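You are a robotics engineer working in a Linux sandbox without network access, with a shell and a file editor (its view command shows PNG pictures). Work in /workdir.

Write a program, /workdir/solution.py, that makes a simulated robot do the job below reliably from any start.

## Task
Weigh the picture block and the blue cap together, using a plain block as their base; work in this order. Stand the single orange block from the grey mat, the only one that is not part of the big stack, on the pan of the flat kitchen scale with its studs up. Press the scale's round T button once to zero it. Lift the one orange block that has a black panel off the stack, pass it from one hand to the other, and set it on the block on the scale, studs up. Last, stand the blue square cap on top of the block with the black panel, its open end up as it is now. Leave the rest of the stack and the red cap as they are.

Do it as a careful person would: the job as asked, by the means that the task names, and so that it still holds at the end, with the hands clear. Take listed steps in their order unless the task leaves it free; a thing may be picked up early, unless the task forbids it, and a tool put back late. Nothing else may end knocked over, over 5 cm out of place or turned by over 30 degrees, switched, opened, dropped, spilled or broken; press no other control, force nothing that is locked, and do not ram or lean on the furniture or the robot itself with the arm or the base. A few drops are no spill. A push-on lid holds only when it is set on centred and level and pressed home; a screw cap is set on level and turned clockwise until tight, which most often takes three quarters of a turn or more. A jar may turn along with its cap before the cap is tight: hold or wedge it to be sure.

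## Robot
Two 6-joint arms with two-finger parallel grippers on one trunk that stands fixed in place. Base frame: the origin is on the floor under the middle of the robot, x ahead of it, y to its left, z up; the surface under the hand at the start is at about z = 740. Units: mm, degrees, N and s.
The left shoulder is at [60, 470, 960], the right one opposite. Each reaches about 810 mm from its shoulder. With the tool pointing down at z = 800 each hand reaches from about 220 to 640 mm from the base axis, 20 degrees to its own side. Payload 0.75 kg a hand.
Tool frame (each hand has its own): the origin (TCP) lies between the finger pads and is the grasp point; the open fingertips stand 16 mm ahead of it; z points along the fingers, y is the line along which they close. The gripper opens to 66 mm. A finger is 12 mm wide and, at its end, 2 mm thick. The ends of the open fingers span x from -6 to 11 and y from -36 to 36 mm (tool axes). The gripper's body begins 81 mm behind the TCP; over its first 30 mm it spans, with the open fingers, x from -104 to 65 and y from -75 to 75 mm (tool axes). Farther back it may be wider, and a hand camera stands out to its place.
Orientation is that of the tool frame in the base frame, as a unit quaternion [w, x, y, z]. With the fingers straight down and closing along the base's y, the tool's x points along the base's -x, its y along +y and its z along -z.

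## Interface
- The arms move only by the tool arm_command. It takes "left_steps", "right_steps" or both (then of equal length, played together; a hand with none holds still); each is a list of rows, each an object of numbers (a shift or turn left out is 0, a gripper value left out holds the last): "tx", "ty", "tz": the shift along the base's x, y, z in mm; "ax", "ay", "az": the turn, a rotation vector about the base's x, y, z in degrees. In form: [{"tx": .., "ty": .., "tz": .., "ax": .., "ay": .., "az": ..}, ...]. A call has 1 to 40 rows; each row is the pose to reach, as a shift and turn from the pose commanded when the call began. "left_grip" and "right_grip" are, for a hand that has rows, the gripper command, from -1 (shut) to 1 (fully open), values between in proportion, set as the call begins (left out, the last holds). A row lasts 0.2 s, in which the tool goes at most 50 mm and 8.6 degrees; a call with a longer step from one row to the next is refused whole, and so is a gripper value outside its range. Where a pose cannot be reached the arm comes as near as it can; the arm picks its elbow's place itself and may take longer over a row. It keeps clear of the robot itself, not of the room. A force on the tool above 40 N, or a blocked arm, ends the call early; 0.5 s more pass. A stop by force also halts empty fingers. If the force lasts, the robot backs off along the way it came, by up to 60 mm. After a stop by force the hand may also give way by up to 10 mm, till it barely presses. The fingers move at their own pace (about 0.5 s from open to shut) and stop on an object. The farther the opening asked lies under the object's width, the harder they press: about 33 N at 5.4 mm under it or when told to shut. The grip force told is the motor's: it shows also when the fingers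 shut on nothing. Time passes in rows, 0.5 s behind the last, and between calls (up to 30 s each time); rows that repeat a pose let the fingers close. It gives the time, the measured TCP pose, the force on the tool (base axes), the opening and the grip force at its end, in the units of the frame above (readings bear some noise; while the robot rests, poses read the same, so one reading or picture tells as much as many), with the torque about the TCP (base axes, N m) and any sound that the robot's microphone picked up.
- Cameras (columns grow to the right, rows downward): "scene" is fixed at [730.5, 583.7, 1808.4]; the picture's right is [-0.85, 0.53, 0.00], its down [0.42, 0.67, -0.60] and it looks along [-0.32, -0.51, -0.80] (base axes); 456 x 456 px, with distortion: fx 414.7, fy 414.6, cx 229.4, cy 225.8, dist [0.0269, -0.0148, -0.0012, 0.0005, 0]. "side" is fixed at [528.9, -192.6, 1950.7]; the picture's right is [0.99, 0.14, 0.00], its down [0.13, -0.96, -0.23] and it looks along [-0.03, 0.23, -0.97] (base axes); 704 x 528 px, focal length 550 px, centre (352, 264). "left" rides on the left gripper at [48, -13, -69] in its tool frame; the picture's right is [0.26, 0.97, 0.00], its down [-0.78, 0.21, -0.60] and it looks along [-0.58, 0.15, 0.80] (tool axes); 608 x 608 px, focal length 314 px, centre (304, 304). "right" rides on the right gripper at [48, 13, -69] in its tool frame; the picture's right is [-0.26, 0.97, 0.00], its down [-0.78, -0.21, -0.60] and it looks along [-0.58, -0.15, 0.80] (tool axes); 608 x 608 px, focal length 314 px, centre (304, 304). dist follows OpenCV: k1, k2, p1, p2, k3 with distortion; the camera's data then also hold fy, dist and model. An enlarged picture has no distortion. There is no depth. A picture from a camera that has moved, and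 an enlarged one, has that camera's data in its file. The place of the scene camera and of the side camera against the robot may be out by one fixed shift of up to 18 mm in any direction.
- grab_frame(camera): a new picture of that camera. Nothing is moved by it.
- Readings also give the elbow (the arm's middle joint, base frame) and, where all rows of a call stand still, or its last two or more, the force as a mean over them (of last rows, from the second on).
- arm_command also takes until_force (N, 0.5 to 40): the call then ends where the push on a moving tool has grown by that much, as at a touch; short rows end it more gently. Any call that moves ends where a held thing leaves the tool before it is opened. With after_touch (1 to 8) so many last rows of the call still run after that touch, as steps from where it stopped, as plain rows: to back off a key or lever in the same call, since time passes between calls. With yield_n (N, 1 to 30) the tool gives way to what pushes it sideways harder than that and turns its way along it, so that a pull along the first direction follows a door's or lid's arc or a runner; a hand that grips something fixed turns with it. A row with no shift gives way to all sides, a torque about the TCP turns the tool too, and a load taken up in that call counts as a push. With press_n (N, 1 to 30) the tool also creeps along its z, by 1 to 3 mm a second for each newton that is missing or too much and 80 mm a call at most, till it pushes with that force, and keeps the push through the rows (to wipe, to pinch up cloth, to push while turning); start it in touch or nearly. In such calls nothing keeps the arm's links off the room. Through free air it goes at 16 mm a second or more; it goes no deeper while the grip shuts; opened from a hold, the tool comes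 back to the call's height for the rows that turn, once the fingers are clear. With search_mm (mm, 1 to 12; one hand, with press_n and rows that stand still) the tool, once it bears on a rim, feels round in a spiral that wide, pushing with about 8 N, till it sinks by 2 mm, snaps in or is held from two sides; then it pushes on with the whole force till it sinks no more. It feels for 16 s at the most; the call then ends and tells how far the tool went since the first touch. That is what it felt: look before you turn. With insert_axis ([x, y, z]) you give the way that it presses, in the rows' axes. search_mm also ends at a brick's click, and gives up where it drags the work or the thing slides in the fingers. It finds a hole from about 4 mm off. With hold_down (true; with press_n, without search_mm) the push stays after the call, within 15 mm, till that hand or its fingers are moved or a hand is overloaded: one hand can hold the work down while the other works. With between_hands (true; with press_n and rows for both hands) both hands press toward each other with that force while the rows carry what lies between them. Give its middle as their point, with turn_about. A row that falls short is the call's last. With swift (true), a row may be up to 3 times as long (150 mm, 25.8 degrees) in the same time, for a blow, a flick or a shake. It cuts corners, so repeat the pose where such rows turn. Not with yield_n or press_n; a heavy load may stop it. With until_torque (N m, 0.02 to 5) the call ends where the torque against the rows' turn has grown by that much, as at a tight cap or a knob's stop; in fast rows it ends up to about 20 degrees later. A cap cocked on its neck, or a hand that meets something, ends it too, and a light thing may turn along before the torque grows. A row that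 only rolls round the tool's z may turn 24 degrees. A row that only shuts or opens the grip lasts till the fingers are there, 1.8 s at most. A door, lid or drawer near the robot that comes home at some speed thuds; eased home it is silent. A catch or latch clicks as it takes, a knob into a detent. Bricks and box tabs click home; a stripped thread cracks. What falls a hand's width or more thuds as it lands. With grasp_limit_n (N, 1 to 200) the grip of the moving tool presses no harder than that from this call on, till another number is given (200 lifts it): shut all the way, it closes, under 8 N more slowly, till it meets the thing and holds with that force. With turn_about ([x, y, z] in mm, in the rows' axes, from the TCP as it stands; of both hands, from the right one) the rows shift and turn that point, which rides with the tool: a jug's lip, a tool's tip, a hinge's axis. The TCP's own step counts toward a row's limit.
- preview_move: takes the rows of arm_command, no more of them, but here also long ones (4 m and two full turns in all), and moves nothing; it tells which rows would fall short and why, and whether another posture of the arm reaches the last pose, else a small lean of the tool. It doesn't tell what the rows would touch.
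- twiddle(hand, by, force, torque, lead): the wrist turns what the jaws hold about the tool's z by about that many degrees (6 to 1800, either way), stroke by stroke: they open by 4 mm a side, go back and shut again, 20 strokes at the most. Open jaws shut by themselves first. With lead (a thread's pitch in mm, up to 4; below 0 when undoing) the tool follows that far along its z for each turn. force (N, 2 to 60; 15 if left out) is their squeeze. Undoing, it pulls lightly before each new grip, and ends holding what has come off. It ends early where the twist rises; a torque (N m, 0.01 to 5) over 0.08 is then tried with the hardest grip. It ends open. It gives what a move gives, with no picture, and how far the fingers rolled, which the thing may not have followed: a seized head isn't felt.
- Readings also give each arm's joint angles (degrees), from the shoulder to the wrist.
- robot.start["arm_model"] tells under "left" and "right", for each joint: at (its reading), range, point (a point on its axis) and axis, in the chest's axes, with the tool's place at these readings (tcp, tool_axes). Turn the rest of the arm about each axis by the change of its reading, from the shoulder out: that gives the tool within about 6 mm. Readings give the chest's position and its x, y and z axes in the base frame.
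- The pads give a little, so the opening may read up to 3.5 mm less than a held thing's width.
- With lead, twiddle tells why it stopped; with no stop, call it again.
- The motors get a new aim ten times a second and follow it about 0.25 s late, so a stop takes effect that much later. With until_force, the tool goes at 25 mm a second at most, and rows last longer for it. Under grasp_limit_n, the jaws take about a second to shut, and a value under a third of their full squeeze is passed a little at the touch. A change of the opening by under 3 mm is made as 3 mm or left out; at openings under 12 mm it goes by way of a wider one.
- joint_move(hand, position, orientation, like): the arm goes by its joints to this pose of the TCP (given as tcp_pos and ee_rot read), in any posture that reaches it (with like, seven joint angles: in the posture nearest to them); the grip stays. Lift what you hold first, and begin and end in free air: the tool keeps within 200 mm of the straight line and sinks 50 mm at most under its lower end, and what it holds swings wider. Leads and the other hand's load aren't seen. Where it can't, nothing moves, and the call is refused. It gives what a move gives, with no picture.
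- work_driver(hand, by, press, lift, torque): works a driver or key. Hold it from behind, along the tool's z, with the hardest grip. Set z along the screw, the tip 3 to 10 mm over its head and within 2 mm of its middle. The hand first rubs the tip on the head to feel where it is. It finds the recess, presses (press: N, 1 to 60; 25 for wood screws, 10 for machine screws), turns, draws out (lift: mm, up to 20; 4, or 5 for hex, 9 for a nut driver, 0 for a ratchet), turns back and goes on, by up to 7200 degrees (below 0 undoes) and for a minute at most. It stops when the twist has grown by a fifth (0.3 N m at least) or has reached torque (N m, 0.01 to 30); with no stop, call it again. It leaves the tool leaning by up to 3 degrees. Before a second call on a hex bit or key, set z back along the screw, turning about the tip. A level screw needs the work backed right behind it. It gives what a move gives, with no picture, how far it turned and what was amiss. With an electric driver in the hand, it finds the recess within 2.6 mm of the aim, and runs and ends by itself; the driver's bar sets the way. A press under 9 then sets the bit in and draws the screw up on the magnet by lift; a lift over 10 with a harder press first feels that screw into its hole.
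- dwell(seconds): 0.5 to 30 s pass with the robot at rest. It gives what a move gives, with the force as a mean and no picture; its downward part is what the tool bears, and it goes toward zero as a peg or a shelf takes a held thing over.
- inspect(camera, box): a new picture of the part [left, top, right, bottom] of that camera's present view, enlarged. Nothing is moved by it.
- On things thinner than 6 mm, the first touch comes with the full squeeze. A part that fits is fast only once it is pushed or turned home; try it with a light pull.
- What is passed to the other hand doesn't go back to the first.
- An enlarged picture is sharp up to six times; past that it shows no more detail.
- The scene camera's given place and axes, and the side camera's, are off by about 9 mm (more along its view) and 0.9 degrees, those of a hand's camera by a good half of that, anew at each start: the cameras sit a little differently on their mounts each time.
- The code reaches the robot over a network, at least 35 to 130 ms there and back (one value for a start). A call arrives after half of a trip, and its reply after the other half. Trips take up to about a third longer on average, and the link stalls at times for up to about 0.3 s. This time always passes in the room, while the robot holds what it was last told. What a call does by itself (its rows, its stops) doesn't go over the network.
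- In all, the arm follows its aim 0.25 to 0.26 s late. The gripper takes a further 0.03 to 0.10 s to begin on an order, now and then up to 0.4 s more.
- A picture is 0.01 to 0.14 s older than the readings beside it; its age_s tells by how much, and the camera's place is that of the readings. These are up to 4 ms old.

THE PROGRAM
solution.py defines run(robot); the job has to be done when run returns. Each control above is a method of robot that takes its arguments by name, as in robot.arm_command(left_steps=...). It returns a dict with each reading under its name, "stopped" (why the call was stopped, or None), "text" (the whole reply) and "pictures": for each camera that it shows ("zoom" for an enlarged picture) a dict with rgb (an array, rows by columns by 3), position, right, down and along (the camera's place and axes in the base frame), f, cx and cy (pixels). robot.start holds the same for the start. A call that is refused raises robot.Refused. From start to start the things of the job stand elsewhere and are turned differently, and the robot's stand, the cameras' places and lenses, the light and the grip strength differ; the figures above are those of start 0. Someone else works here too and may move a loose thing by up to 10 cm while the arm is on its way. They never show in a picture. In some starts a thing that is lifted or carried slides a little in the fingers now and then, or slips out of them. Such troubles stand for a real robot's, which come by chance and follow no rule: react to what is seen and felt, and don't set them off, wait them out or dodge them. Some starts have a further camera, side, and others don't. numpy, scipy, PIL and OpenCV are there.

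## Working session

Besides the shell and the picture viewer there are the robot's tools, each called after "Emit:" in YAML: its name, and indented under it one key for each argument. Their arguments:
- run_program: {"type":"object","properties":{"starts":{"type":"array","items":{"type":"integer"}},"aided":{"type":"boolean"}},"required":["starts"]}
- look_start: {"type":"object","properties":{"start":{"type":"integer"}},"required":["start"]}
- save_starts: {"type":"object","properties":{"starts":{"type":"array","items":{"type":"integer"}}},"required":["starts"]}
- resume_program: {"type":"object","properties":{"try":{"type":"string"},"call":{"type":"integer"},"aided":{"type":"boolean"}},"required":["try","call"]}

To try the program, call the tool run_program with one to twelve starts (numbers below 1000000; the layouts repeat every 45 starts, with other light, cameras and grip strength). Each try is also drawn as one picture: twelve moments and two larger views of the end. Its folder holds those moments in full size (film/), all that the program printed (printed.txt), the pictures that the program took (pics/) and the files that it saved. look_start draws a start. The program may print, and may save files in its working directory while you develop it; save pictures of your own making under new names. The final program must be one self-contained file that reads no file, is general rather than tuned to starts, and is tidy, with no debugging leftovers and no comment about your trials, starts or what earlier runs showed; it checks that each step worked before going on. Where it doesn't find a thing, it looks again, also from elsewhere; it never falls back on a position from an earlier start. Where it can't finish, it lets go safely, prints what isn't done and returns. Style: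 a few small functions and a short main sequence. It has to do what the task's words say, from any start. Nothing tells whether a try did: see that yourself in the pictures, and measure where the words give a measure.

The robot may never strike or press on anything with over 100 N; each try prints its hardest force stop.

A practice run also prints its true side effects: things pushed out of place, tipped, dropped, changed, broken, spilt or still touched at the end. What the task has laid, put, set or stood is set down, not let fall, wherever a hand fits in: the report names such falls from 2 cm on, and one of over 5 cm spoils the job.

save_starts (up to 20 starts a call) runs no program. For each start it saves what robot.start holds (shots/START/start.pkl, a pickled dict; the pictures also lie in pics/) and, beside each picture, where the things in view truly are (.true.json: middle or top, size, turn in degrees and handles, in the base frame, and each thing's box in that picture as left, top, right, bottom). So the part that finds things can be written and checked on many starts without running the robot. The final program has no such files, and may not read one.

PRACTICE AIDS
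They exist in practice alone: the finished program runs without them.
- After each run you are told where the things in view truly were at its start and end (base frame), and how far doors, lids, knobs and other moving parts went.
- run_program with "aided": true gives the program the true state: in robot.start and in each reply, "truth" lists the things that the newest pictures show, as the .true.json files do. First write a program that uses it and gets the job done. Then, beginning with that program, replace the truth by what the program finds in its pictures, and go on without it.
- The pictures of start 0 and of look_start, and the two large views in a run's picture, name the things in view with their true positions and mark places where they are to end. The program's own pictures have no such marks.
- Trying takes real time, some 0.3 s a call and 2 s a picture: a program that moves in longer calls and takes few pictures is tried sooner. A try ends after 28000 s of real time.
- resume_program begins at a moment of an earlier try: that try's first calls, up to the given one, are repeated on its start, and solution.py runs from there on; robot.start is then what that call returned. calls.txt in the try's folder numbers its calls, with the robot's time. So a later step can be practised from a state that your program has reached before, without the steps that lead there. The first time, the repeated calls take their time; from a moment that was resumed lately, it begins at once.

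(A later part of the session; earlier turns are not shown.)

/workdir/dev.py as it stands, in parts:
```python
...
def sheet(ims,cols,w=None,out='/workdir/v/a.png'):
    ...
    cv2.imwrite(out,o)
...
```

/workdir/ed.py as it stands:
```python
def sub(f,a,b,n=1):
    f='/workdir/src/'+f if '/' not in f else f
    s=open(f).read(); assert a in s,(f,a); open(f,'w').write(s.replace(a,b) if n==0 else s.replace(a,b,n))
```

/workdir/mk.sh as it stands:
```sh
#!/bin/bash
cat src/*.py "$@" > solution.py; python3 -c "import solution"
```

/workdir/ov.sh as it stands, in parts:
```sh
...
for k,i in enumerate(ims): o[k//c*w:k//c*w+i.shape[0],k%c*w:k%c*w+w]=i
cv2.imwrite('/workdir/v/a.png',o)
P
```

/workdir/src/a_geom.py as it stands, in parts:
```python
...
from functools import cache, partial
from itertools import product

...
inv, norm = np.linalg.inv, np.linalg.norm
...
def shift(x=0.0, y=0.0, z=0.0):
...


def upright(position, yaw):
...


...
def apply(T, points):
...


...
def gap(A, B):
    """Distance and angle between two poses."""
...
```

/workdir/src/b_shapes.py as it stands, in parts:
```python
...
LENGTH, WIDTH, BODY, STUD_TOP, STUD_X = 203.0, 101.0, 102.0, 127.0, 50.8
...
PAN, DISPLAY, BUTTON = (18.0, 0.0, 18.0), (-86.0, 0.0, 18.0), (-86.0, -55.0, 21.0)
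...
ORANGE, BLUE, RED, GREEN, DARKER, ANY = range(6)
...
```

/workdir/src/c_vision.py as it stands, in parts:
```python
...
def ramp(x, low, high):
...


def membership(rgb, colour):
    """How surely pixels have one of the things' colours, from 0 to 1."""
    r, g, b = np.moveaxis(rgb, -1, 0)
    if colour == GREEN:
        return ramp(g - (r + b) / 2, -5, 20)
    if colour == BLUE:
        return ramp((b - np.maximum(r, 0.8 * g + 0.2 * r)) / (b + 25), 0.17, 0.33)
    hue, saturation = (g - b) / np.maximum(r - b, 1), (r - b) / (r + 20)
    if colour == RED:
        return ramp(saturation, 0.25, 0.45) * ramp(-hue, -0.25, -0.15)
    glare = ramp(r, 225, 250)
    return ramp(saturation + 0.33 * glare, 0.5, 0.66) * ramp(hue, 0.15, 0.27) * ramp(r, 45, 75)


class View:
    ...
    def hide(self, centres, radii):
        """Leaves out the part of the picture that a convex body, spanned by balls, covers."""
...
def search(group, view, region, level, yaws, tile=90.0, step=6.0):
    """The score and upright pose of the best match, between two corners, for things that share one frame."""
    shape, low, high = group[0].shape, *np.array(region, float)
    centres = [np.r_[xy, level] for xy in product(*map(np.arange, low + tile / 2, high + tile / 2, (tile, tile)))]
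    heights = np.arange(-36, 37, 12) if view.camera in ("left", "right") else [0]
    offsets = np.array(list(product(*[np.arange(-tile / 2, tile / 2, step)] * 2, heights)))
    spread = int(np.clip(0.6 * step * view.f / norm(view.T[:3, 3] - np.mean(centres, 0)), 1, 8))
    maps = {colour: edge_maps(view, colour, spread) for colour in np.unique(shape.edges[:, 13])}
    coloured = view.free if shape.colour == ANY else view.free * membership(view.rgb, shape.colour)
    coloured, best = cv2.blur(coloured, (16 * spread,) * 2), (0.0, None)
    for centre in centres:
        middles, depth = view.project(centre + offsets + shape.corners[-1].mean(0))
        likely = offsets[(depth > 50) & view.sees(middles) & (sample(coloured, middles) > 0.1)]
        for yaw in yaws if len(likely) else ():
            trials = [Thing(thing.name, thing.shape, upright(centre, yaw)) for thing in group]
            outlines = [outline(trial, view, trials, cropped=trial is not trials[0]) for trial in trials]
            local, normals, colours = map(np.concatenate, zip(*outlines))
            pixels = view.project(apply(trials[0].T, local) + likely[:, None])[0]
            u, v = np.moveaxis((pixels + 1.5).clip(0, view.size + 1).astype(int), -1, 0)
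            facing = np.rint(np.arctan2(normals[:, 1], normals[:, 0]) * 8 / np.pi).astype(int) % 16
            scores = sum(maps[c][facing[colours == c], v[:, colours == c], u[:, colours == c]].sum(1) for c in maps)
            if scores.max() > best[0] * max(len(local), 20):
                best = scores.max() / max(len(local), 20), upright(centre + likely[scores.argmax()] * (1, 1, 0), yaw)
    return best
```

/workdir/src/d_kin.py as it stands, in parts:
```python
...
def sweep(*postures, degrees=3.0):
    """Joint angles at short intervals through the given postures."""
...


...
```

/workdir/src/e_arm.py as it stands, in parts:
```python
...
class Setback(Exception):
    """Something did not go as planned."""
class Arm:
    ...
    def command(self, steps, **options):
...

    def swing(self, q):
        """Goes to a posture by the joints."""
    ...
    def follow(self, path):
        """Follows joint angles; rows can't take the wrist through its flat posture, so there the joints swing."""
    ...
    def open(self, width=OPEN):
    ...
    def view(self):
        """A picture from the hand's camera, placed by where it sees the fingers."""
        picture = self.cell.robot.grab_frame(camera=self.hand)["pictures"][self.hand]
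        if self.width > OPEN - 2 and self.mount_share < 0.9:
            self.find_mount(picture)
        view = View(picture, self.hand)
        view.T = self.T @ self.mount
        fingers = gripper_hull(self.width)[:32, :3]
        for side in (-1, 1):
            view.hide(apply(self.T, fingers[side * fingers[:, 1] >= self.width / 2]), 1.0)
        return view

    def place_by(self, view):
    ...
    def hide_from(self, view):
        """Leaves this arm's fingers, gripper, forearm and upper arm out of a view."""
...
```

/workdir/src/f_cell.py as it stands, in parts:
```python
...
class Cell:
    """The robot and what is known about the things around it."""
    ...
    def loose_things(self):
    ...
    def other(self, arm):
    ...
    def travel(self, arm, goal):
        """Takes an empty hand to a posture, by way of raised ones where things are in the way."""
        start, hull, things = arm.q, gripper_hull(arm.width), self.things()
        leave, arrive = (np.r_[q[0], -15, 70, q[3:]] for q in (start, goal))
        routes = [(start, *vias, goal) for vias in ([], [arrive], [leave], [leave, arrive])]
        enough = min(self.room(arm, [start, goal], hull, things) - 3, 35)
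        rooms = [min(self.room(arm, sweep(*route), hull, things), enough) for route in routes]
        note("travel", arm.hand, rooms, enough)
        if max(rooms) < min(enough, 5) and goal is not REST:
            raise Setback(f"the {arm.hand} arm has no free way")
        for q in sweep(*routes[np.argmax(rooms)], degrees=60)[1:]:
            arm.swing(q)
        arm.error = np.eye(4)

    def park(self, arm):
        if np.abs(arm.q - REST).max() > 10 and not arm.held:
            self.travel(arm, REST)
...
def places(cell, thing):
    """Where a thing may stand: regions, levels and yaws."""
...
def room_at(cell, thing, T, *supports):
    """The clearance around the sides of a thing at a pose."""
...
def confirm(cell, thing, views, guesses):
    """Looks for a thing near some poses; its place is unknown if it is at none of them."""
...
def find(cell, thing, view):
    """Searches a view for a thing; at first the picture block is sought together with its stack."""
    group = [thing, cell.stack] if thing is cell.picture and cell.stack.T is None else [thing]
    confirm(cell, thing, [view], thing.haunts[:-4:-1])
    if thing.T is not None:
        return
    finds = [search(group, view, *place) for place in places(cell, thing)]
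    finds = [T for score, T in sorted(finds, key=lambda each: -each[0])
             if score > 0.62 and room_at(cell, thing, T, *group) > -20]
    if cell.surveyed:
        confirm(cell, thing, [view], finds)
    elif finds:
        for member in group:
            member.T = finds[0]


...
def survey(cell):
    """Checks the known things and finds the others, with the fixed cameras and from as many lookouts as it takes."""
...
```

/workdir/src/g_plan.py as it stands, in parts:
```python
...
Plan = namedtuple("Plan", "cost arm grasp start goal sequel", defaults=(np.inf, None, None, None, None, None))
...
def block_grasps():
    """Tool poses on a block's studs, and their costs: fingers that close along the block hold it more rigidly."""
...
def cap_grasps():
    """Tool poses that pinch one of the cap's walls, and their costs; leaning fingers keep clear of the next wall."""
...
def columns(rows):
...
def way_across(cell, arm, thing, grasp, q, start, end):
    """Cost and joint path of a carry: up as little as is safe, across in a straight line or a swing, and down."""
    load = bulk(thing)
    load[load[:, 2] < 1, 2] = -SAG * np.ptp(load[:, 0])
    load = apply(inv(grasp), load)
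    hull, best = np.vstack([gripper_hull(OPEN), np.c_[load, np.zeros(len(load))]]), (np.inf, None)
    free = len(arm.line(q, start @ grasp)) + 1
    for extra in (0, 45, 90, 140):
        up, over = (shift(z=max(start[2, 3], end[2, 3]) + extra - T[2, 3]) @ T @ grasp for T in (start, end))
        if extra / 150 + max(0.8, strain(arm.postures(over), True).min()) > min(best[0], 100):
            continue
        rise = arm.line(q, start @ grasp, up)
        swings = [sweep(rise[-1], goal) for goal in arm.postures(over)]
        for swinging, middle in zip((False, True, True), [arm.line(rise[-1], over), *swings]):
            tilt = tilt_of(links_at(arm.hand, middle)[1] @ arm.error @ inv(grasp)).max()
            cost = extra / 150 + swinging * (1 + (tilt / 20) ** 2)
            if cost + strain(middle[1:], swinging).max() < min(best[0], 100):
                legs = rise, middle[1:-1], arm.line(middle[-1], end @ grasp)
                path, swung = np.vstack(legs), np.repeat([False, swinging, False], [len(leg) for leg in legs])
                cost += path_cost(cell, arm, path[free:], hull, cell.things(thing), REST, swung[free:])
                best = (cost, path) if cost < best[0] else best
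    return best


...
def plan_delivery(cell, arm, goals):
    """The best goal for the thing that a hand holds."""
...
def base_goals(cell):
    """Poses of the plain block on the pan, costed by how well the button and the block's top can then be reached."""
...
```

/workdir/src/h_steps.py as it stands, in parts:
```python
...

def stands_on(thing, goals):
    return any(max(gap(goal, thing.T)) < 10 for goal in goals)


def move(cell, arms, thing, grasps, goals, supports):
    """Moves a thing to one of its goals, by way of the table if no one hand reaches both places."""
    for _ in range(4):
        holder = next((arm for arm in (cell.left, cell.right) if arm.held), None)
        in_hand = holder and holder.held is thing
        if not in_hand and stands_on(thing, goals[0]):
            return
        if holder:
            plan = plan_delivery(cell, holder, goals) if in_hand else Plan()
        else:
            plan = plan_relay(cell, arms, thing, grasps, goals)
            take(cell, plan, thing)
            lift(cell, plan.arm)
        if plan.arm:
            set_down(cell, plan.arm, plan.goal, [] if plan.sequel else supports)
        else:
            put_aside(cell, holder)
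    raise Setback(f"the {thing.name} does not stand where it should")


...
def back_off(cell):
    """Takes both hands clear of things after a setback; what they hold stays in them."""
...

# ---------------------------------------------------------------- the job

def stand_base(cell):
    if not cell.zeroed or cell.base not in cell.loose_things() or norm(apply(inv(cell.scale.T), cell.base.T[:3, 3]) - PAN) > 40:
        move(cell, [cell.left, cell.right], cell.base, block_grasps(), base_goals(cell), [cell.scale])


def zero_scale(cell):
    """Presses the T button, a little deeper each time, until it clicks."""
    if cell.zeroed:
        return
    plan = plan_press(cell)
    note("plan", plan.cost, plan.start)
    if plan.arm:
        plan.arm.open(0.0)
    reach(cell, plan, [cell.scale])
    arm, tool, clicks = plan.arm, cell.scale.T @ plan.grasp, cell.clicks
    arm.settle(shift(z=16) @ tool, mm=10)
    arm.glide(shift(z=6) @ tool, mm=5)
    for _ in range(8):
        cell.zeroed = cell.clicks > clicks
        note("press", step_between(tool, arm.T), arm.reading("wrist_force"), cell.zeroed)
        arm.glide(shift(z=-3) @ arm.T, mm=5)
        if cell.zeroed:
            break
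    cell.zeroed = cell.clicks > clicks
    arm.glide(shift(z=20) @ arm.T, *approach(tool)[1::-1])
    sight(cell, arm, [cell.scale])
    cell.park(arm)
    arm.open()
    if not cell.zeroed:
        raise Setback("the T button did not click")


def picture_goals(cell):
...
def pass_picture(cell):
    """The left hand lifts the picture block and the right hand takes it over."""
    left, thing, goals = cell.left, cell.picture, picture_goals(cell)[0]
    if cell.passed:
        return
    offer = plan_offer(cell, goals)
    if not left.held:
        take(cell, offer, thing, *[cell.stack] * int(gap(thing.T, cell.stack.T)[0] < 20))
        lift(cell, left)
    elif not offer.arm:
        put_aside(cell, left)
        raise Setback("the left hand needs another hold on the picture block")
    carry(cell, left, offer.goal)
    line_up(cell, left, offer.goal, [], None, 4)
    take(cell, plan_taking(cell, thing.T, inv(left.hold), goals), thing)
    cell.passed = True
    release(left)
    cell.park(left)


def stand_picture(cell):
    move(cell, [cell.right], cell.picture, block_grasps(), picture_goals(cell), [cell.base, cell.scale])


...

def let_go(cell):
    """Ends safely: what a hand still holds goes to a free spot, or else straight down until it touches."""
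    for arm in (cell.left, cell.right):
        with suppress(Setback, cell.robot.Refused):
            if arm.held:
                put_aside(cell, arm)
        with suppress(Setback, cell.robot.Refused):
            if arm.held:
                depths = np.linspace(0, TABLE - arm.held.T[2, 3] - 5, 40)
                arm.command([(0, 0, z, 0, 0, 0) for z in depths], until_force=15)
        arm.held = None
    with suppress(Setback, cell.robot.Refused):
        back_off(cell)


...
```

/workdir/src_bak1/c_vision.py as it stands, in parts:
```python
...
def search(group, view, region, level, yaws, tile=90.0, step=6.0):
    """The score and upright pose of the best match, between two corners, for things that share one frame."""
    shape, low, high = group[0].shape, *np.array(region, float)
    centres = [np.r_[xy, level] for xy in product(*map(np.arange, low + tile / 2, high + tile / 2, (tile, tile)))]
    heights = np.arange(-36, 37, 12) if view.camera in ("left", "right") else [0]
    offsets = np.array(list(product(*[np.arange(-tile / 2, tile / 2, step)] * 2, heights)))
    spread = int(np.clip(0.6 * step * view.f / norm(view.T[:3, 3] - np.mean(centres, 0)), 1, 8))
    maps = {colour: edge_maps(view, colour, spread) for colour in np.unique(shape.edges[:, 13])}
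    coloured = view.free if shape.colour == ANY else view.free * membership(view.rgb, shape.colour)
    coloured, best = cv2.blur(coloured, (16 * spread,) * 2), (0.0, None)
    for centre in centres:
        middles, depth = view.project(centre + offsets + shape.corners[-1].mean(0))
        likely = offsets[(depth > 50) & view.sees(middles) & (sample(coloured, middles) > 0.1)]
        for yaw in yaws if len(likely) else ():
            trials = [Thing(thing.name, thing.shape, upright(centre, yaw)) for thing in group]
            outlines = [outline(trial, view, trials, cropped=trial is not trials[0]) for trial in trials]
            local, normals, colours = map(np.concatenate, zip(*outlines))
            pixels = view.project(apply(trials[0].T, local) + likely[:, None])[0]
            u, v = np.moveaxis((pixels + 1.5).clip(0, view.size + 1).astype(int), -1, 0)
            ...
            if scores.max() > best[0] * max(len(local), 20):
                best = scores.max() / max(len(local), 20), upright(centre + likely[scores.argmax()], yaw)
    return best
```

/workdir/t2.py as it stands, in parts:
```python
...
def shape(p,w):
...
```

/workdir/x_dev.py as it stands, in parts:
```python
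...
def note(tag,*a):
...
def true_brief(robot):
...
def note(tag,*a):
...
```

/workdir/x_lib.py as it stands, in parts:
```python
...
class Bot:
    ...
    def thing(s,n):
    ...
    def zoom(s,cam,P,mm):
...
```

```bash
cd /workdir && python3 - <<'E'
from ed import sub
sub('c_vision.py','upright(centre + likely[scores.argmax()] * (1, 1, 0), yaw)','upright(centre + likely[scores.argmax()], yaw)')
sub('f_cell.py','''    finds = [search(group, view, *place) for place in places(cell, thing)]
    finds = [T for score, T in sorted(finds, key=lambda each: -each[0])
             if score > 0.62 and room_at(cell, thing, T, *group) > -20]
    if cell.surveyed:
        confirm(cell, thing, [view], finds)
    elif finds:
        for member in group:
            member.T = finds[0]
''','''    finds = {}
    for region, level, yaws in places(cell, thing):
        score, T = search(group, view, region, level, yaws)
        if score > 0.62 and room_at(cell, thing, T, *group) > -20:
            finds[score] = shift(z=level - T[2, 3]) @ T
    if cell.surveyed:
        confirm(cell, thing, [view], [finds[score] for score in sorted(finds, reverse=True)])
    elif finds:
        for member in group:
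            member.T = finds[max(finds)]
''')
sub('f_cell.py','''        for q in sweep(*routes[np.argmax(rooms)], degrees=60)[1:]:
            arm.swing(q)
''','''        for q in sweep(*routes[np.argmax(rooms)], degrees=60)[1:]:
            try:
                arm.swing(q)
            except self.robot.Refused:
                arm.follow(sweep(arm.q, q))
''')
sub('g_plan.py','''    for extra in (0, 45, 90, 140):
        up, over = (shift(z=max(start[2, 3], end[2, 3]) + extra - T[2, 3]) @ T @ grasp for T in (start, end))
        if extra / 150 + max''','''    for extra, dearer in ((-np.inf, 0), (0, 0.3), (45, 0.6), (90, 0.9), (140, 1.2)):
        level = max(start[2, 3], end[2, 3]) + extra
        up, over = (shift(z=max(level - T[2, 3], 0)) @ T @ grasp for T in (start, end))
        if dearer + max''')
sub('g_plan.py','cost = extra / 150 + swinging','cost = dearer + swinging')
sub('g_plan.py','a carry: up as little as is safe, across in a straight line or a swing, and down.','a carry that keeps as low as is safe: up, across in a line or a swing, and down.')
s=open('src/h_steps.py').read()
s=s.replace('''def stands_on(thing, goals):
    return any(max(gap(goal, thing.T)) < 10 for goal in goals)
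''','''def stands_at(cell, thing, goals):
    return thing in cell.loose_things() and any(max(gap(goal, thing.T)) < 10 for goal in goals[0])
''').replace('''        holder = next((arm for arm in (cell.left, cell.right) if arm.held), None)
        in_hand = holder and holder.held is thing
        if not in_hand and stands_on(thing, goals[0]):
            return
        if holder:
            plan = plan_delivery(cell, holder, goals) if in_hand else Plan()
''','''        if stands_at(cell, thing, goals):
            return
        holder = next((arm for arm in (cell.left, cell.right) if arm.held), None)
        if holder:
            plan = plan_delivery(cell, holder, goals) if holder.held is thing else Plan()
''')
a=s.index('# ---------------------------------------------------------------- the job')
b=s.index('def zero_scale')
s=s[:a]+'''# ---------------------------------------------------------------- the job

def base_stands(cell):
    on_pan = gap(cell.scale.T @ shift(*PAN), cell.base.T)[0] < 40
    return on_pan and (cell.zeroed or stands_at(cell, cell.base, base_goals(cell)))


def stand_base(cell):
    move(cell, [cell.left, cell.right], cell.base, block_grasps(), base_goals(cell), [cell.scale])


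'''+s[b:]
s=s.replace('''    if cell.zeroed:
        return
    plan = plan_press''','''    plan = plan_press''').replace('''    if cell.passed:
        return
''','')
a=s.index('def stand_picture');b=s.index('def let_go')
s=s[:a]+'''def picture_stands(cell):
    return stands_at(cell, cell.picture, picture_goals(cell))


def stand_picture(cell):
    if not cell.passed:
        pass_picture(cell)
    move(cell, [cell.right], cell.picture, block_grasps(), picture_goals(cell), [cell.base, cell.scale])


def cap_goals(cell):
    return columns((cell.picture.T @ upright((0, 0, STUD_TOP), yaw), 0) for yaw in range(0, 360, 15))


def cap_stands(cell):
    return stands_at(cell, cell.cap, cap_goals(cell))


def stand_cap(cell):
    supports = [cell.picture, cell.base, cell.scale]
    move(cell, [cell.left, cell.right], cell.cap, cap_grasps(), cap_goals(cell), supports)


'''+s[b:]
a=s.index('JOB = ')
s=s[:a]+'''Step = namedtuple("Step", "name is_done work")
JOB = [Step("standing the plain block on the scale", base_stands, stand_base),
       Step("zeroing the scale", lambda cell: cell.zeroed, zero_scale),
       Step("passing the picture block on to the plain block", picture_stands, stand_picture),
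       Step("standing the blue cap on top", cap_stands, stand_cap)]
ROUNDS = 18


def run(robot):
    """Clears the hands, looks, and works on the first step that is not done, until all are."""
    cell, undone = Cell(robot), JOB
    CELL[0] = cell
    for _ in range(ROUNDS):
        try:
            back_off(cell)
            survey(cell)
            undone = list(dropwhile(lambda step: step.is_done(cell), JOB))
            if not undone:
                return
            note("STEP", undone[0].name)
            undone[0].work(cell)
        except (Setback, robot.Refused) as setback:
            note("SETBACK", setback, true_brief(cell.robot))
            print("Setback:", setback)
    let_go(cell)
    print("Not done:", "; ".join(step.name for step in undone))
'''
open('src/h_steps.py','w').write(s)
sub('a_geom.py','from itertools import product','from itertools import dropwhile, product')
E
./mk.sh x_dev.py; cat t13.py
```

```text
from dev import *
import time,copy
def note(*a): pass
class R: pass
def fake(s):
    r=R();r.start=copy.copy(load(s));cell=Cell(r);T=fulltruth(s)
    rd=dict(r.start);cell.readings=rd
    for h in ('left','right'):
        P=links_at(h,REST)[1][0];rd[h+'_tcp_pos']=P[:3,3];rd[h+'_ee_rot']=np.roll(Rotation.from_matrix(P[:3,:3]).as_quat(),1)
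        rd[h+'_joint angles']=np.insert(REST,2,0)
    cell.base.T,cell.picture.T,cell.stack.T,cell.cap.T,cell.red_cap.T,cell.scale.T=T['block'],T['star'],T['star'],T['blue'],T['red'],T['pan']
    return cell
def gname(g):
    lean=np.degrees(np.arccos(-g[2,2]));return '%s%d%s'%('s' if abs(g[0,1])>.5 else 'a',round(lean),'u' if g[2,0]>.01 else 'd' if g[2,0]<-.01 else '')
def pn(p): return 'NONE' if p.arm is None else '%.1f %s %s'%(p.cost,p.arm.hand[0],gname(p.grasp))
if __name__=='__main__':
  for s in range(int(sys.argv[1]),int(sys.argv[2])):
    c=fake(s);t0=time.time();o='%2d'%s
    p=plan_relay(c,[c.left,c.right],c.base,block_grasps(),base_goals(c));o+=' base '+pn(p)
    if p.sequel: o+=' via %s %d '%(p.goal[:2,3],yaw_of(p.goal))+pn(p.sequel);p=p.sequel
    c.base.T=p.goal;o+=' %s %d (%.0fs)'%(np.round(apply(inv(c.scale.T),p.goal[:3,3])-PAN)[:2].astype(int),yaw_of(p.goal)%180,time.time()-t0)
    p=plan_press(c);o+=' | press '+pn(p);t0=time.time()
    G=c.base.T@shift(z=BODY);GG=np.array([G,G@upright((0,0,0),180)]);p=plan_offer(c,GG);o+=' | pass '+pn(p)
    if p.arm: o+=' %s %d '%(p.goal[:3,3].astype(int),yaw_of(p.goal))+pn(plan_taking(c,p.goal,p.grasp,GG))+' (%.0fs)'%(time.time()-t0)
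    c.picture.T=G;t0=time.time()
    goals=columns((G@upright((0,0,STUD_TOP),y),0) for y in range(0,360,15))
    p=plan_relay(c,[c.left,c.right],c.cap,cap_grasps(),goals);o+=' | cap '+pn(p)+(' via' if p.sequel else '')+' (%.0fs)'%(time.time()-t0)
    print(o,flush=True)
```

Emit:
run_program:
  starts: [12,21,22,23,26,27]
  aided: true

```text
start 12: the program ran to its end; ended at 256 s after 239 calls; force stops 0; side effects: none; picture: runs/040_start12/film.png
truly, at the start (base frame, mm): block middle [666.0, -207.0, 803.0], turned 88.0 degrees; scale pan top [316.0, 50.0, 758.0], turned -90.0 degrees; star block middle [744.0, 283.0, 962.0], turned -93.0 degrees; cap marker middle [306.0, -272.0, 787.0], turned 85.0 degrees; cap marker middle [308.0, 270.0, 787.0], turned -90.0 degrees
truly, at the end (base frame, mm): block middle [329.0, 63.0, 821.0], turned 40.0 degrees; scale tare button middle [212.0, -5.0, 759.0], slid to -0.0 (shut 0.0, open 2.0); star block middle [331.0, 64.0, 923.0], turned -140.0 degrees; cap marker middle [330.0, 63.0, 1034.0], turned 85.0 degrees
truly, parts that move: scale tare button slides from 0 (shut) to 2 (open) mm: -0 at the start, -0 to 2 on the way, -0 at the end

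start 21: the program ran to its end; ended at 311 s after 274 calls; force stops 0; side effects: none; picture: runs/040_start21/film.png
truly, at the start (base frame, mm): block middle [680.0, -289.0, 803.0], turned 105.0 degrees; scale pan top [348.0, 97.0, 758.0], turned -90.0 degrees; scale tare button middle [244.0, 42.0, 759.0], slid to -0.0 (shut 0.0, open 2.0); star block middle [694.0, 183.0, 962.0], turned -93.0 degrees; cap marker middle [292.0, -230.0, 787.0], turned -63.0 degrees; cap marker middle [340.0, 317.0, 787.0], turned -90.0 degrees
truly, at the end (base frame, mm): block middle [360.0, 97.0, 821.0], turned -161.0 degrees; scale pan top [348.0, 97.0, 758.0], turned -90.0 degrees; scale tare button middle [244.0, 42.0, 759.0], slid to -0.0 (shut 0.0, open 2.0); star block middle [359.0, 97.0, 923.0], turned -160.0 degrees; cap marker middle [358.0, 97.0, 1034.0], turned -100.0 degrees
truly, parts that move: scale tare button slides from 0 (shut) to 2 (open) mm: -0 at the start, -0 to 2 on the way, -0 at the end

start 22: the program ran to its end; ended at 280 s after 247 calls; force stops 0; side effects: none; picture: runs/040_start22/film.png
truly, at the start (base frame, mm): block middle [590.0, -271.0, 803.0], turned -139.0 degrees; scale pan top [348.0, 102.0, 758.0], turned -90.0 degrees; scale tare button middle [244.0, 47.0, 759.0], slid to -0.0 (shut 0.0, open 2.0); star block middle [694.0, 233.0, 962.0], turned -93.0 degrees; cap marker middle [324.0, -207.0, 787.0], turned -9.0 degrees; cap marker middle [340.0, 322.0, 787.0], turned -90.0 degrees
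truly, at the end (base frame, mm): block middle [358.0, 102.0, 821.0], turned -150.0 degrees; scale tare button middle [244.0, 47.0, 759.0], slid to -0.0 (shut 0.0, open 2.0); star block middle [356.0, 101.0, 923.0], turned -149.0 degrees; cap marker middle [356.0, 101.0, 1034.0], turned 1.0 degrees
truly, parts that move: scale tare button slides from 0 (shut) to 2 (open) mm: -0 at the start, -0 to 2 on the way, -0 at the end

start 23: the program ran to its end; ended at 290 s after 269 calls; force stops 0; side effects: none; picture: runs/040_start23/film.png
truly, at the start (base frame, mm): block middle [579.0, -383.0, 803.0], turned 88.0 degrees; scale pan top [348.0, -113.0, 758.0], turned -90.0 degrees; scale tare button middle [244.0, -168.0, 759.0], slid to -0.0 (shut 0.0, open 2.0); star block middle [694.0, 183.0, 962.0], turned -93.0 degrees; cap marker middle [300.0, -333.0, 787.0], turned 152.0 degrees
truly, at the end (base frame, mm): block middle [358.0, -113.0, 821.0], turned -160.0 degrees; scale tare button middle [244.0, -168.0, 759.0], slid to -0.0 (shut 0.0, open 2.0); star block middle [360.0, -113.0, 923.0], turned -160.0 degrees; cap marker middle [359.0, -111.0, 1034.0], turned 169.0 degrees
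truly, parts that move: scale tare button slides from 0 (shut) to 2 (open) mm: -0 at the start, -0 to 2 on the way, -0 at the end

start 26: the program ran to its end; ended at 277 s after 231 calls; force stops 0; side effects: none; picture: runs/040_start26/film.png
truly, at the start (base frame, mm): block middle [590.0, -377.0, 803.0], turned -51.0 degrees; scale pan top [398.0, -43.0, 758.0], turned -90.0 degrees; scale tare button middle [294.0, -98.0, 759.0], slid to -0.0 (shut 0.0, open 2.0); star block middle [744.0, 233.0, 962.0], turned -93.0 degrees; cap marker middle [266.0, -353.0, 787.0], turned -47.0 degrees
truly, at the end (base frame, mm): block middle [408.0, -41.0, 821.0], turned 10.0 degrees; scale tare button middle [294.0, -98.0, 759.0], slid to -0.0 (shut 0.0, open 2.0); star block middle [410.0, -42.0, 923.0], turned -169.0 degrees; cap marker middle [411.0, -40.0, 1034.0], turned 71.0 degrees
truly, parts that move: scale tare button slides from 0 (shut) to 2 (open) mm: -0 at the start, -0 to 2 on the way, -0 at the end

start 27: the program ran to its end; ended at 248 s after 238 calls; force stops 0; side effects: none; picture: runs/040_start27/film.png
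truly, at the start (base frame, mm): block middle [736.0, -246.0, 803.0], turned 177.0 degrees; scale pan top [398.0, 50.0, 758.0], turned -90.0 degrees; scale tare button middle [294.0, -5.0, 759.0], slid to -0.0 (shut 0.0, open 2.0); star block middle [744.0, 233.0, 962.0], turned -93.0 degrees; cap marker middle [259.0, -182.0, 787.0], turned 92.0 degrees; cap marker middle [390.0, 270.0, 787.0], turned -90.0 degrees
truly, at the end (base frame, mm): block middle [400.0, 48.0, 821.0], turned -170.0 degrees; scale tare button middle [294.0, -5.0, 759.0], slid to -0.0 (shut 0.0, open 2.0); star block middle [403.0, 46.0, 923.0], turned -171.0 degrees; cap marker middle [404.0, 48.0, 1034.0], turned 68.0 degrees
truly, parts that move: scale tare button slides from 0 (shut) to 2 (open) mm: -0 at the start, -0 to 2 on the way, -0 at the end
```

```bash
cd /workdir && python3 st.py 040; cat > rc.py <<'E'
import sys,glob,re,collections
# margins of the rechecks: share of the last locate before each recheck, and the shift
for d in sorted(sum((glob.glob('runs/%s*'%a) for a in sys.argv[1:]),[])):
    L=open(d+'/log.txt').read().split('\n');o=collections.defaultdict(list)
    for p,l in zip(L,L[1:]):
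        if ' recheck ' in l:
            n=l.split()[2];sh=max(map(float,re.search(r'\((.*)\)',p)[1].split()))
            m=re.search(r'\[(.*)\]',l);v=list(map(float,m[1].split())) if m else None
            o[n].append('%d%s'%(sh*100,'/X' if v is None else '/%.0f'%max(map(abs,v)) if max(map(abs,v))>2.5 else ''))
    print(d[5:],' | '.join(k+' '+' '.join(v) for k,v in o.items()))
E
python3 rc.py 040; grep -h " carry " runs/040*/log.txt | awk '{printf "%s ",$3}'; echo; grep -h " sight " runs/040*/log.txt | awk '{s=$0; sub(/.*\[/,"",s); sub(/\]/,"",s); split(s,a," "); d=sqrt(a[1]^2+a[2]^2+a[3]^2); r=sqrt(a[4]^2+a[5]^2+a[6]^2); if(d>14||r>6) print}'
```

```text
040_start12 watch [0.85, 0.86, 0.87] sight [0.72, 0.82] tilt [2, 4, 7] grip 51.40 51.40 52.10 7.10 room 35.0 setb 0 ['37.65']
040_start21 watch [0.71, 0.77, 0.77] sight [0.75, 0.92] tilt [2, 2, 3] grip 51.80 51.00 51.20 7.30 7.00 room 35.0 setb 0 ['63.23']
040_start22 watch [0.8, 0.81, 0.81] sight [0.88, 0.93] tilt [2, 2, 3] grip 51.30 52.00 50.00 7.10 room 35.0 setb 0 ['42.57']
040_start23 watch [0.66, 0.77, 0.78] sight [0.81, 0.94] tilt [1, 2, 4] grip 50.20 51.60 51.60 7.30 room 35.0 setb 0 ['56.15']
040_start26 watch [0.73, 0.73, 0.75] sight [0.68, 0.9] tilt [2, 5, 6] grip 51.40 51.70 52.10 7.10 room 35.0 setb 0 ['51.53']
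040_start27 watch [0.75, 0.81, 0.87] sight [0.67, 0.93] tilt [2, 2, 4] grip 51.80 51.70 51.50 7.20 room 35.0 setb 0 ['44.45']
040_start12 plain 94 93 91 91 | picture 74 74 94 92 | blue 81 81 82 84 | red 72 72 73 71 | scale 74 73 81 97
040_start21 plain 96 96 98 99 | picture 97 97 96 94 | blue 98 99 99 69 | red 98 98 98 99 | scale 82 83 77 76
040_start22 plain 97 97 95 82 | picture 97 98 98 90 | blue 92 93 94 92 | red 99 99 100 99 | scale 89 91 86 88
040_start23 plain 99 99 97 97 | picture 91 91 98 96 | blue 82 81 77 75 | red 97 98 99 100 | scale 88 92 89 87
040_start26 plain 100 100 100 100 | picture 98 99 98 95 | blue 85 85 85 78 | red 98 97 95 95 | scale 89 94 88 90
040_start27 plain 96 95 100 96 | picture 87 87 96 92 | blue 97 96 96 94 | red 90 90 89 89 | scale 84 92 88 84
0.92 2.56 1.23 2.45 0.69 1.23 2.54 0.51 2.22 0.99 1.28 1.40 3.05 0.56 3.20 2.00 0.97 0.49 2.30 1.12 1.60 0.88 2.71 1.18 2.23 
156.8 sight #30 picture block 0.72 99 [-2.2 -4.1  2.5 -4.9 -1.6  3.1]
124.5 sight #24 picture block 1.00 99 [ -4.7 -13.8   2.1   0.5  -2.2  -1.9]
241.0 sight #55 blue cap 0.99 99 [ -0.1 -13.9   3.9   2.3  -1.8  -1.4]
 34.4 sight #5 plain block 0.99 99 [ -1.3 -17.1  -5.4   1.5   1.2  -3.4]
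144.9 sight #30 picture block 0.67 99 [  6.7 -15.1  -4.2   0.7   2.9  -2. ]
199.5 sight #49 blue cap 0.96 99 [ 9.7 -7.9  6.3  3.3  2.1 -2.3]
```

```bash
cd /workdir && grep -E " (sight|watch) #" runs/040*/log.txt | awk '{s=$0; if ($0~/ sight /) {match(s,/ 0\.[0-7][0-9] 99/); if(RSTART) print} else {match(s,/\(0\.([0-6][0-9]|7[0-3])/); if(RSTART) print}}' | cut -c1-150; cat > pick.py <<'E'
import sys,cv2,numpy as np
c,w=int(sys.argv[1]),int(sys.argv[2])
fs=['runs/%s/ov%03d.jpg'%(a.split(':')[0].replace('_','_start'),int(a.split(':')[1])) for a in sys.argv[3:]]
ims=[cv2.imread(f) for f in fs];ims=[cv2.resize(i,(w,int(w*i.shape[0]/i.shape[1])),interpolation=cv2.INTER_AREA) for i in ims]
o=np.zeros(((len(ims)+c-1)//c*w,c*w,3),np.uint8)
for k,i in enumerate(ims): o[k//c*w:k//c*w+i.shape[0],k%c*w:k%c*w+w]=i[:w]
cv2.imwrite('/workdir/v/a.png',o)
E
```

```text
runs/040_start12/log.txt:156.8 sight #30 picture block 0.72 99 [-2.2 -4.1  2.5 -4.9 -1.6  3.1]
runs/040_start21/log.txt:266.5 sight #60 blue cap 0.75 99 [ 0.8  4.2  5.4 -2.  -0.7 -1.1]
runs/040_start21/log.txt:310.2 watch #78 blue cap (0.71 0.98 0.97 0.86) [-0.3 -0.  -0.4  0.  -0.   0.3] 0.04
runs/040_start23/log.txt:289.5 watch #70 blue cap (0.66 0.89 0.88 0.92) [-0.1  0.  -0.1 -0.  -0.   0.2] 0.04
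runs/040_start26/log.txt:156.7 sight #30 picture block 0.68 99 [ 3.2  7.2  0.8 -2.2 -0.2  1. ]
runs/040_start26/log.txt:252.6 watch #50 blue cap (0.73 0.94 0.92 0.88) [10.4 -6.3 -3.8 -5.2  0.4 -1.6] 7.07
runs/040_start26/log.txt:260.9 watch #56 blue cap (0.73 0.97 0.94 0.88) [-0.2 -0.7  1.2 -0.6 -0.2  0. ] 0.69
runs/040_start27/log.txt:144.9 sight #30 picture block 0.67 99 [  6.7 -15.1  -4.2   0.7   2.9  -2. ]
```

```bash
cd /workdir && python3 pick.py 3 480 040_12:30 040_26:30 040_27:30 040_21:60 040_23:69 040_23:70
```

```text
(no output)
```

View /workdir/v/a.png

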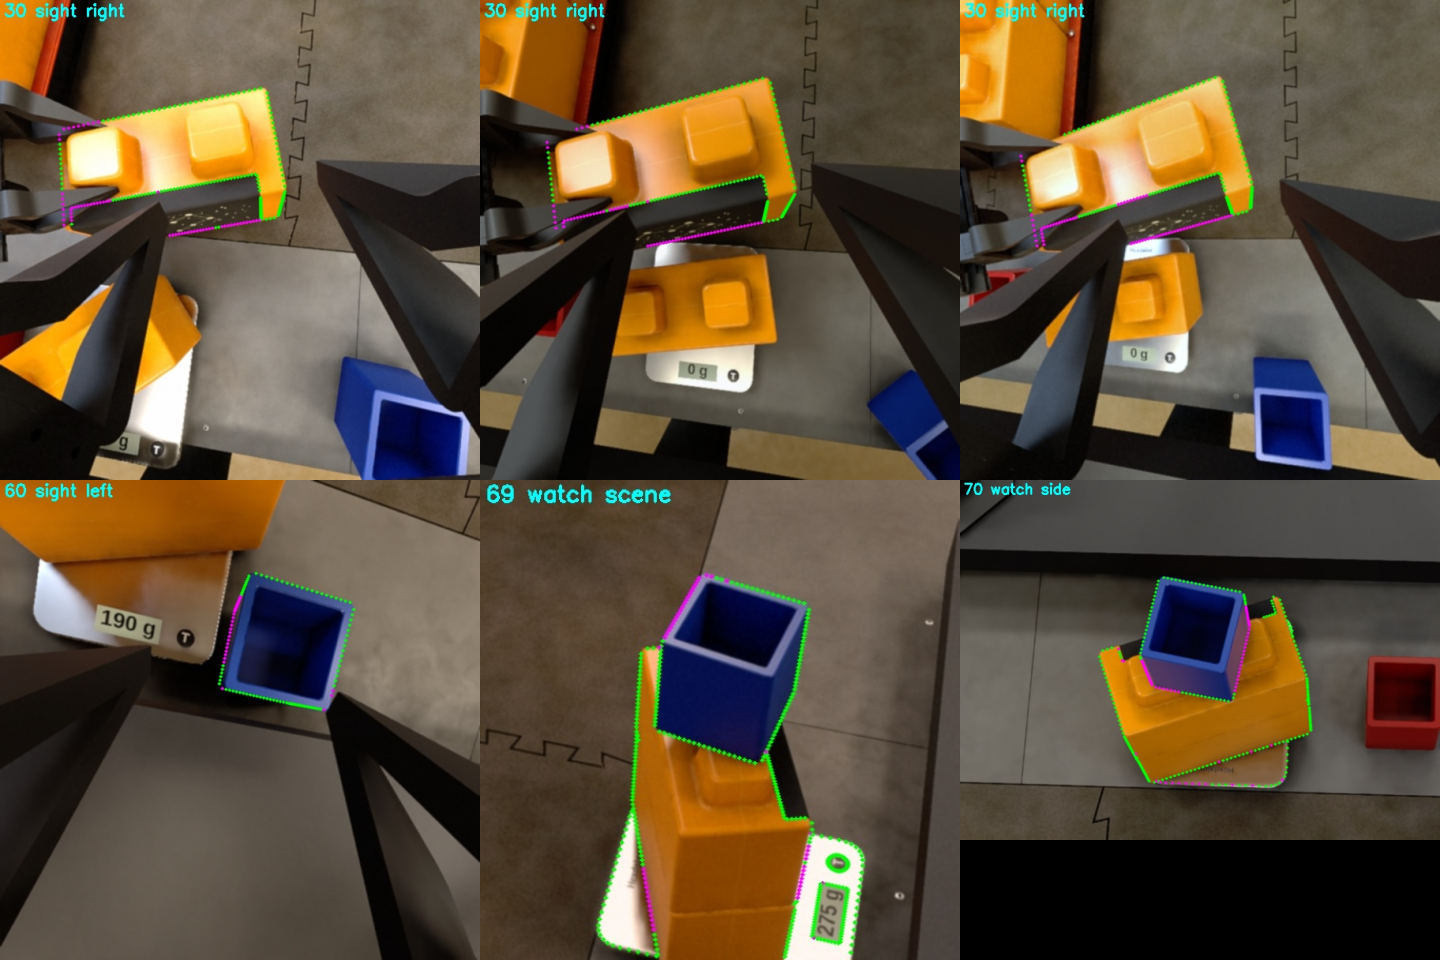

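```bash
cd /workdir && ls runs/040_start23 | grep -v "^ov"; ls runs/040_start23/pics | wc -l; ls runs/040_start23/pics | tail -8; cat t5.py | head -30
```

```text
calls.txt
film
film.png
log.txt
pics
printed.txt
solution.py
204
297_zoom.json
297_zoom.png
298_side.json
298_side.png
299_side.json
299_side.png
300_scene.json
300_scene.png
from dev import *
class R: pass
for s in range(30):
    st=load(s)
    cell=R();cell.robot=R();cell.robot.start=st;cell.readings=st
    o=[]
    for h in ('left','right'):
        a=Arm(cell,h);g=inv(a.read_pose)@View(st['pictures'][h],h).T
        o+=[step_between(g,a.mount)[:3],round(a.mount_share,2)]
    print(s,*o)
```

```bash
cd /workdir && cat > t21.py <<'E'
from dev import *
ims=[]
def m2(rgb):
    r,g,b=np.moveaxis(rgb,-1,0)
    return ramp((b-0.75*g-0.25*r)/(b+25),0.12,0.28)
for d in ['040_start23','040_start21','040_start26','040_start12','026_start1','026_start19']:
    fs=sorted(glob.glob('runs/%s/pics/*zoom.png'%d))[-1:]+sorted(glob.glob('runs/%s/pics/*_left.png'%d)+glob.glob('runs/%s/pics/*_right.png'%d))[-2:-1]
    for f in fs:
        im=cv2.resize(cv2.imread(f),(240,240),interpolation=cv2.INTER_AREA);rgb=im[:,:,::-1].astype(np.float32)
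        ims+=[im]+[np.repeat((m*255).astype(np.uint8)[...,None],3,2) for m in (membership(rgb,BLUE),m2(rgb))]
sheet(ims,6)
E
python3 t21.py
```

```text
(no output)
```

View /workdir/v/a.png

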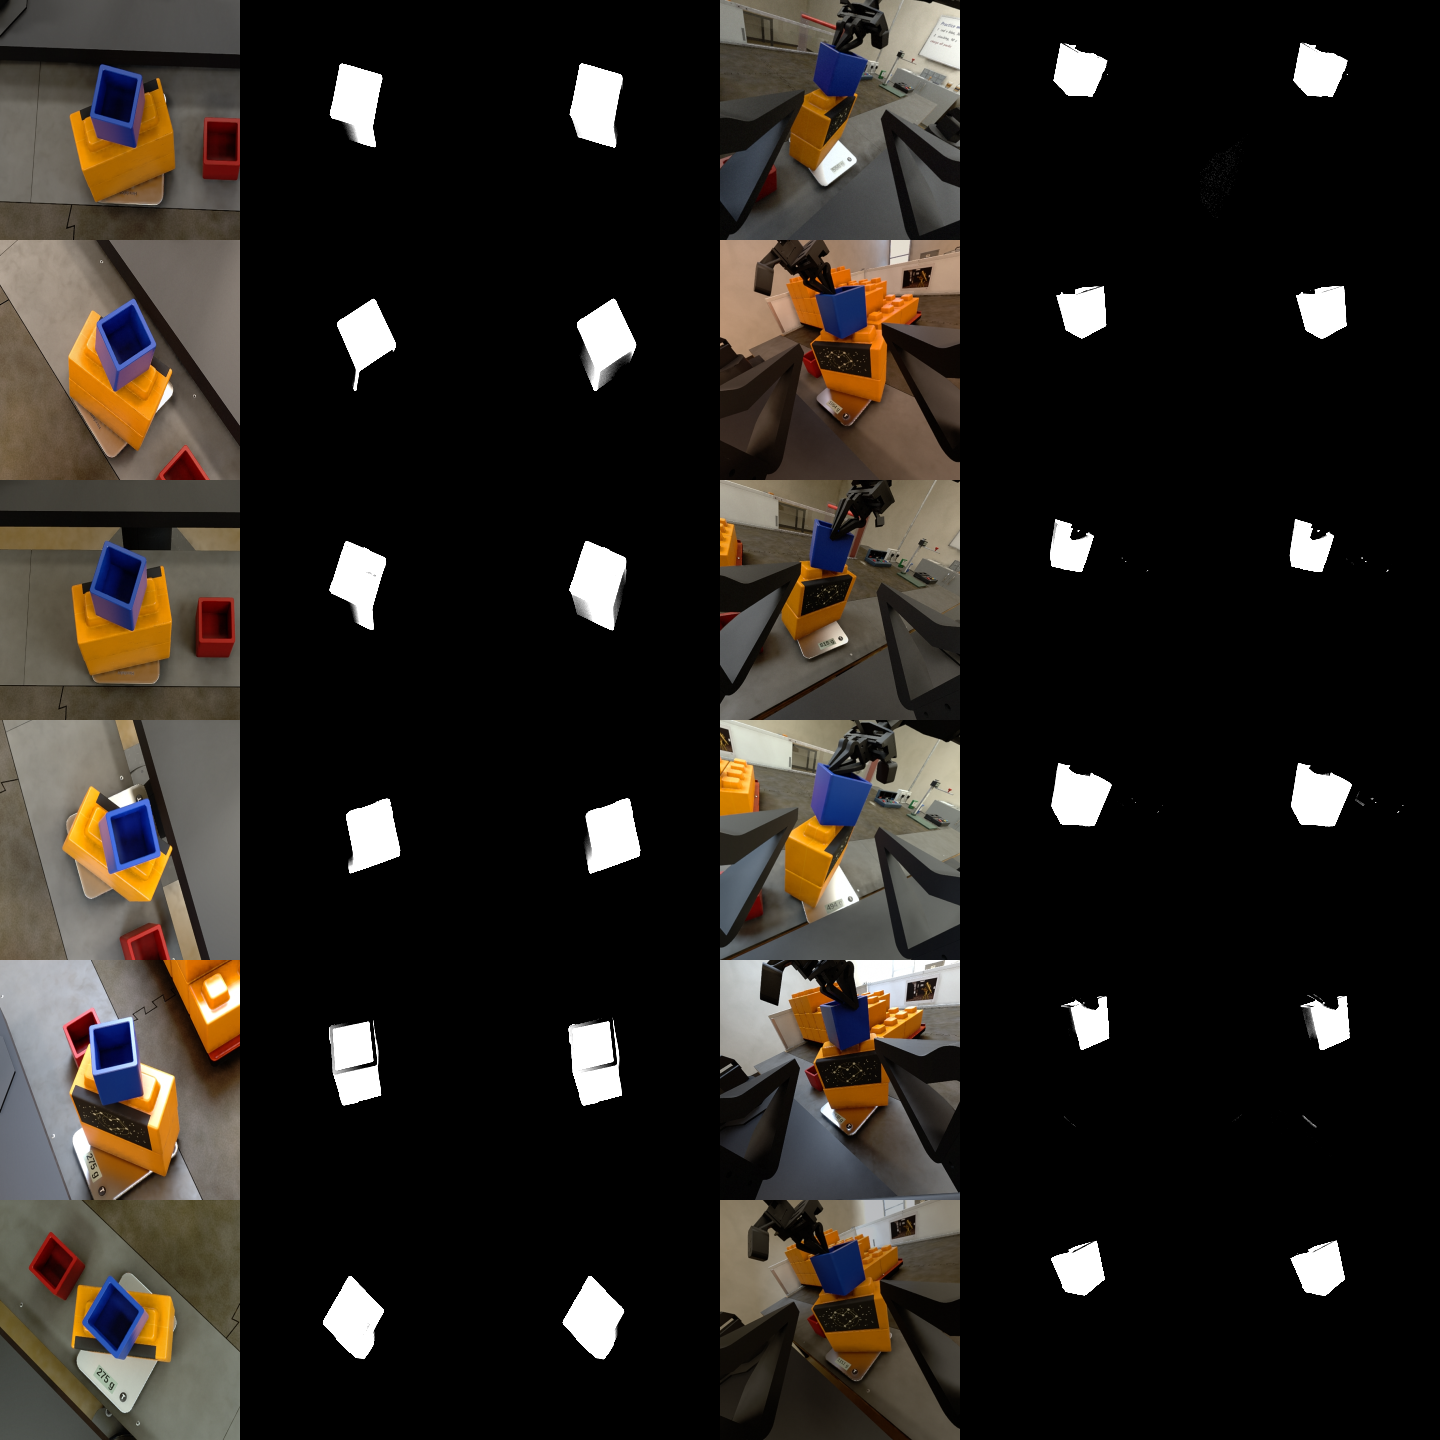

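```bash
cd /workdir && python3 - <<'E'
from ed import sub
sub('c_vision.py','return ramp((b - np.maximum(r, 0.8 * g + 0.2 * r)) / (b + 25), 0.17, 0.33)','return ramp((b - 0.75 * g - 0.25 * r) / (b + 25), 0.13, 0.29)')
sub('e_arm.py','''            view.hide(apply(self.T, fingers[side * fingers[:, 1] >= self.width / 2]), 1.0)
''','''            view.hide(apply(self.T, fingers[side * fingers[:, 1] >= self.width / 2]), 1.0)
        self.cell.other(self).hide_from(view)
''')
E
cat > x_drop.py <<'E'
# development only: lets go of a carried thing once, part of the way along a carry
import random
_carry=carry;_dropped=set()
def carry(cell,arm,end):
    key=(arm.held.name,arm.hand) if arm.held is cell.picture else arm.held.name
    if key in _dropped or key not in DROP: return _carry(cell,arm,end)
    _dropped.add(key)
    cost,path=way_across(cell,arm,arm.held,inv(arm.hold),arm.q,arm.held.T,end)
    if path is None: raise Setback('no way')
    path=sweep(*path,degrees=2.5);f=random.uniform(*DROP[key])
    arm.follow(path[:max(2,int(len(path)*f))])
    note('DROP',key,f,arm.held.T[:3,3])
    arm.command([np.zeros(6)],**{arm.hand+'_grip':1})
    arm.command([np.zeros(6)],**{arm.hand+'_grip':-1})
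    note('not dropped?')
E
echo "DROP={('picture block','left'):(.1,.7),('picture block','right'):(.1,.5),'plain block':(.1,.6),'blue cap':(.05,.3)}" > x_d1.py; ./mk.sh x_dev.py x_drop.py x_d1.py
```

```text
(no output)
```

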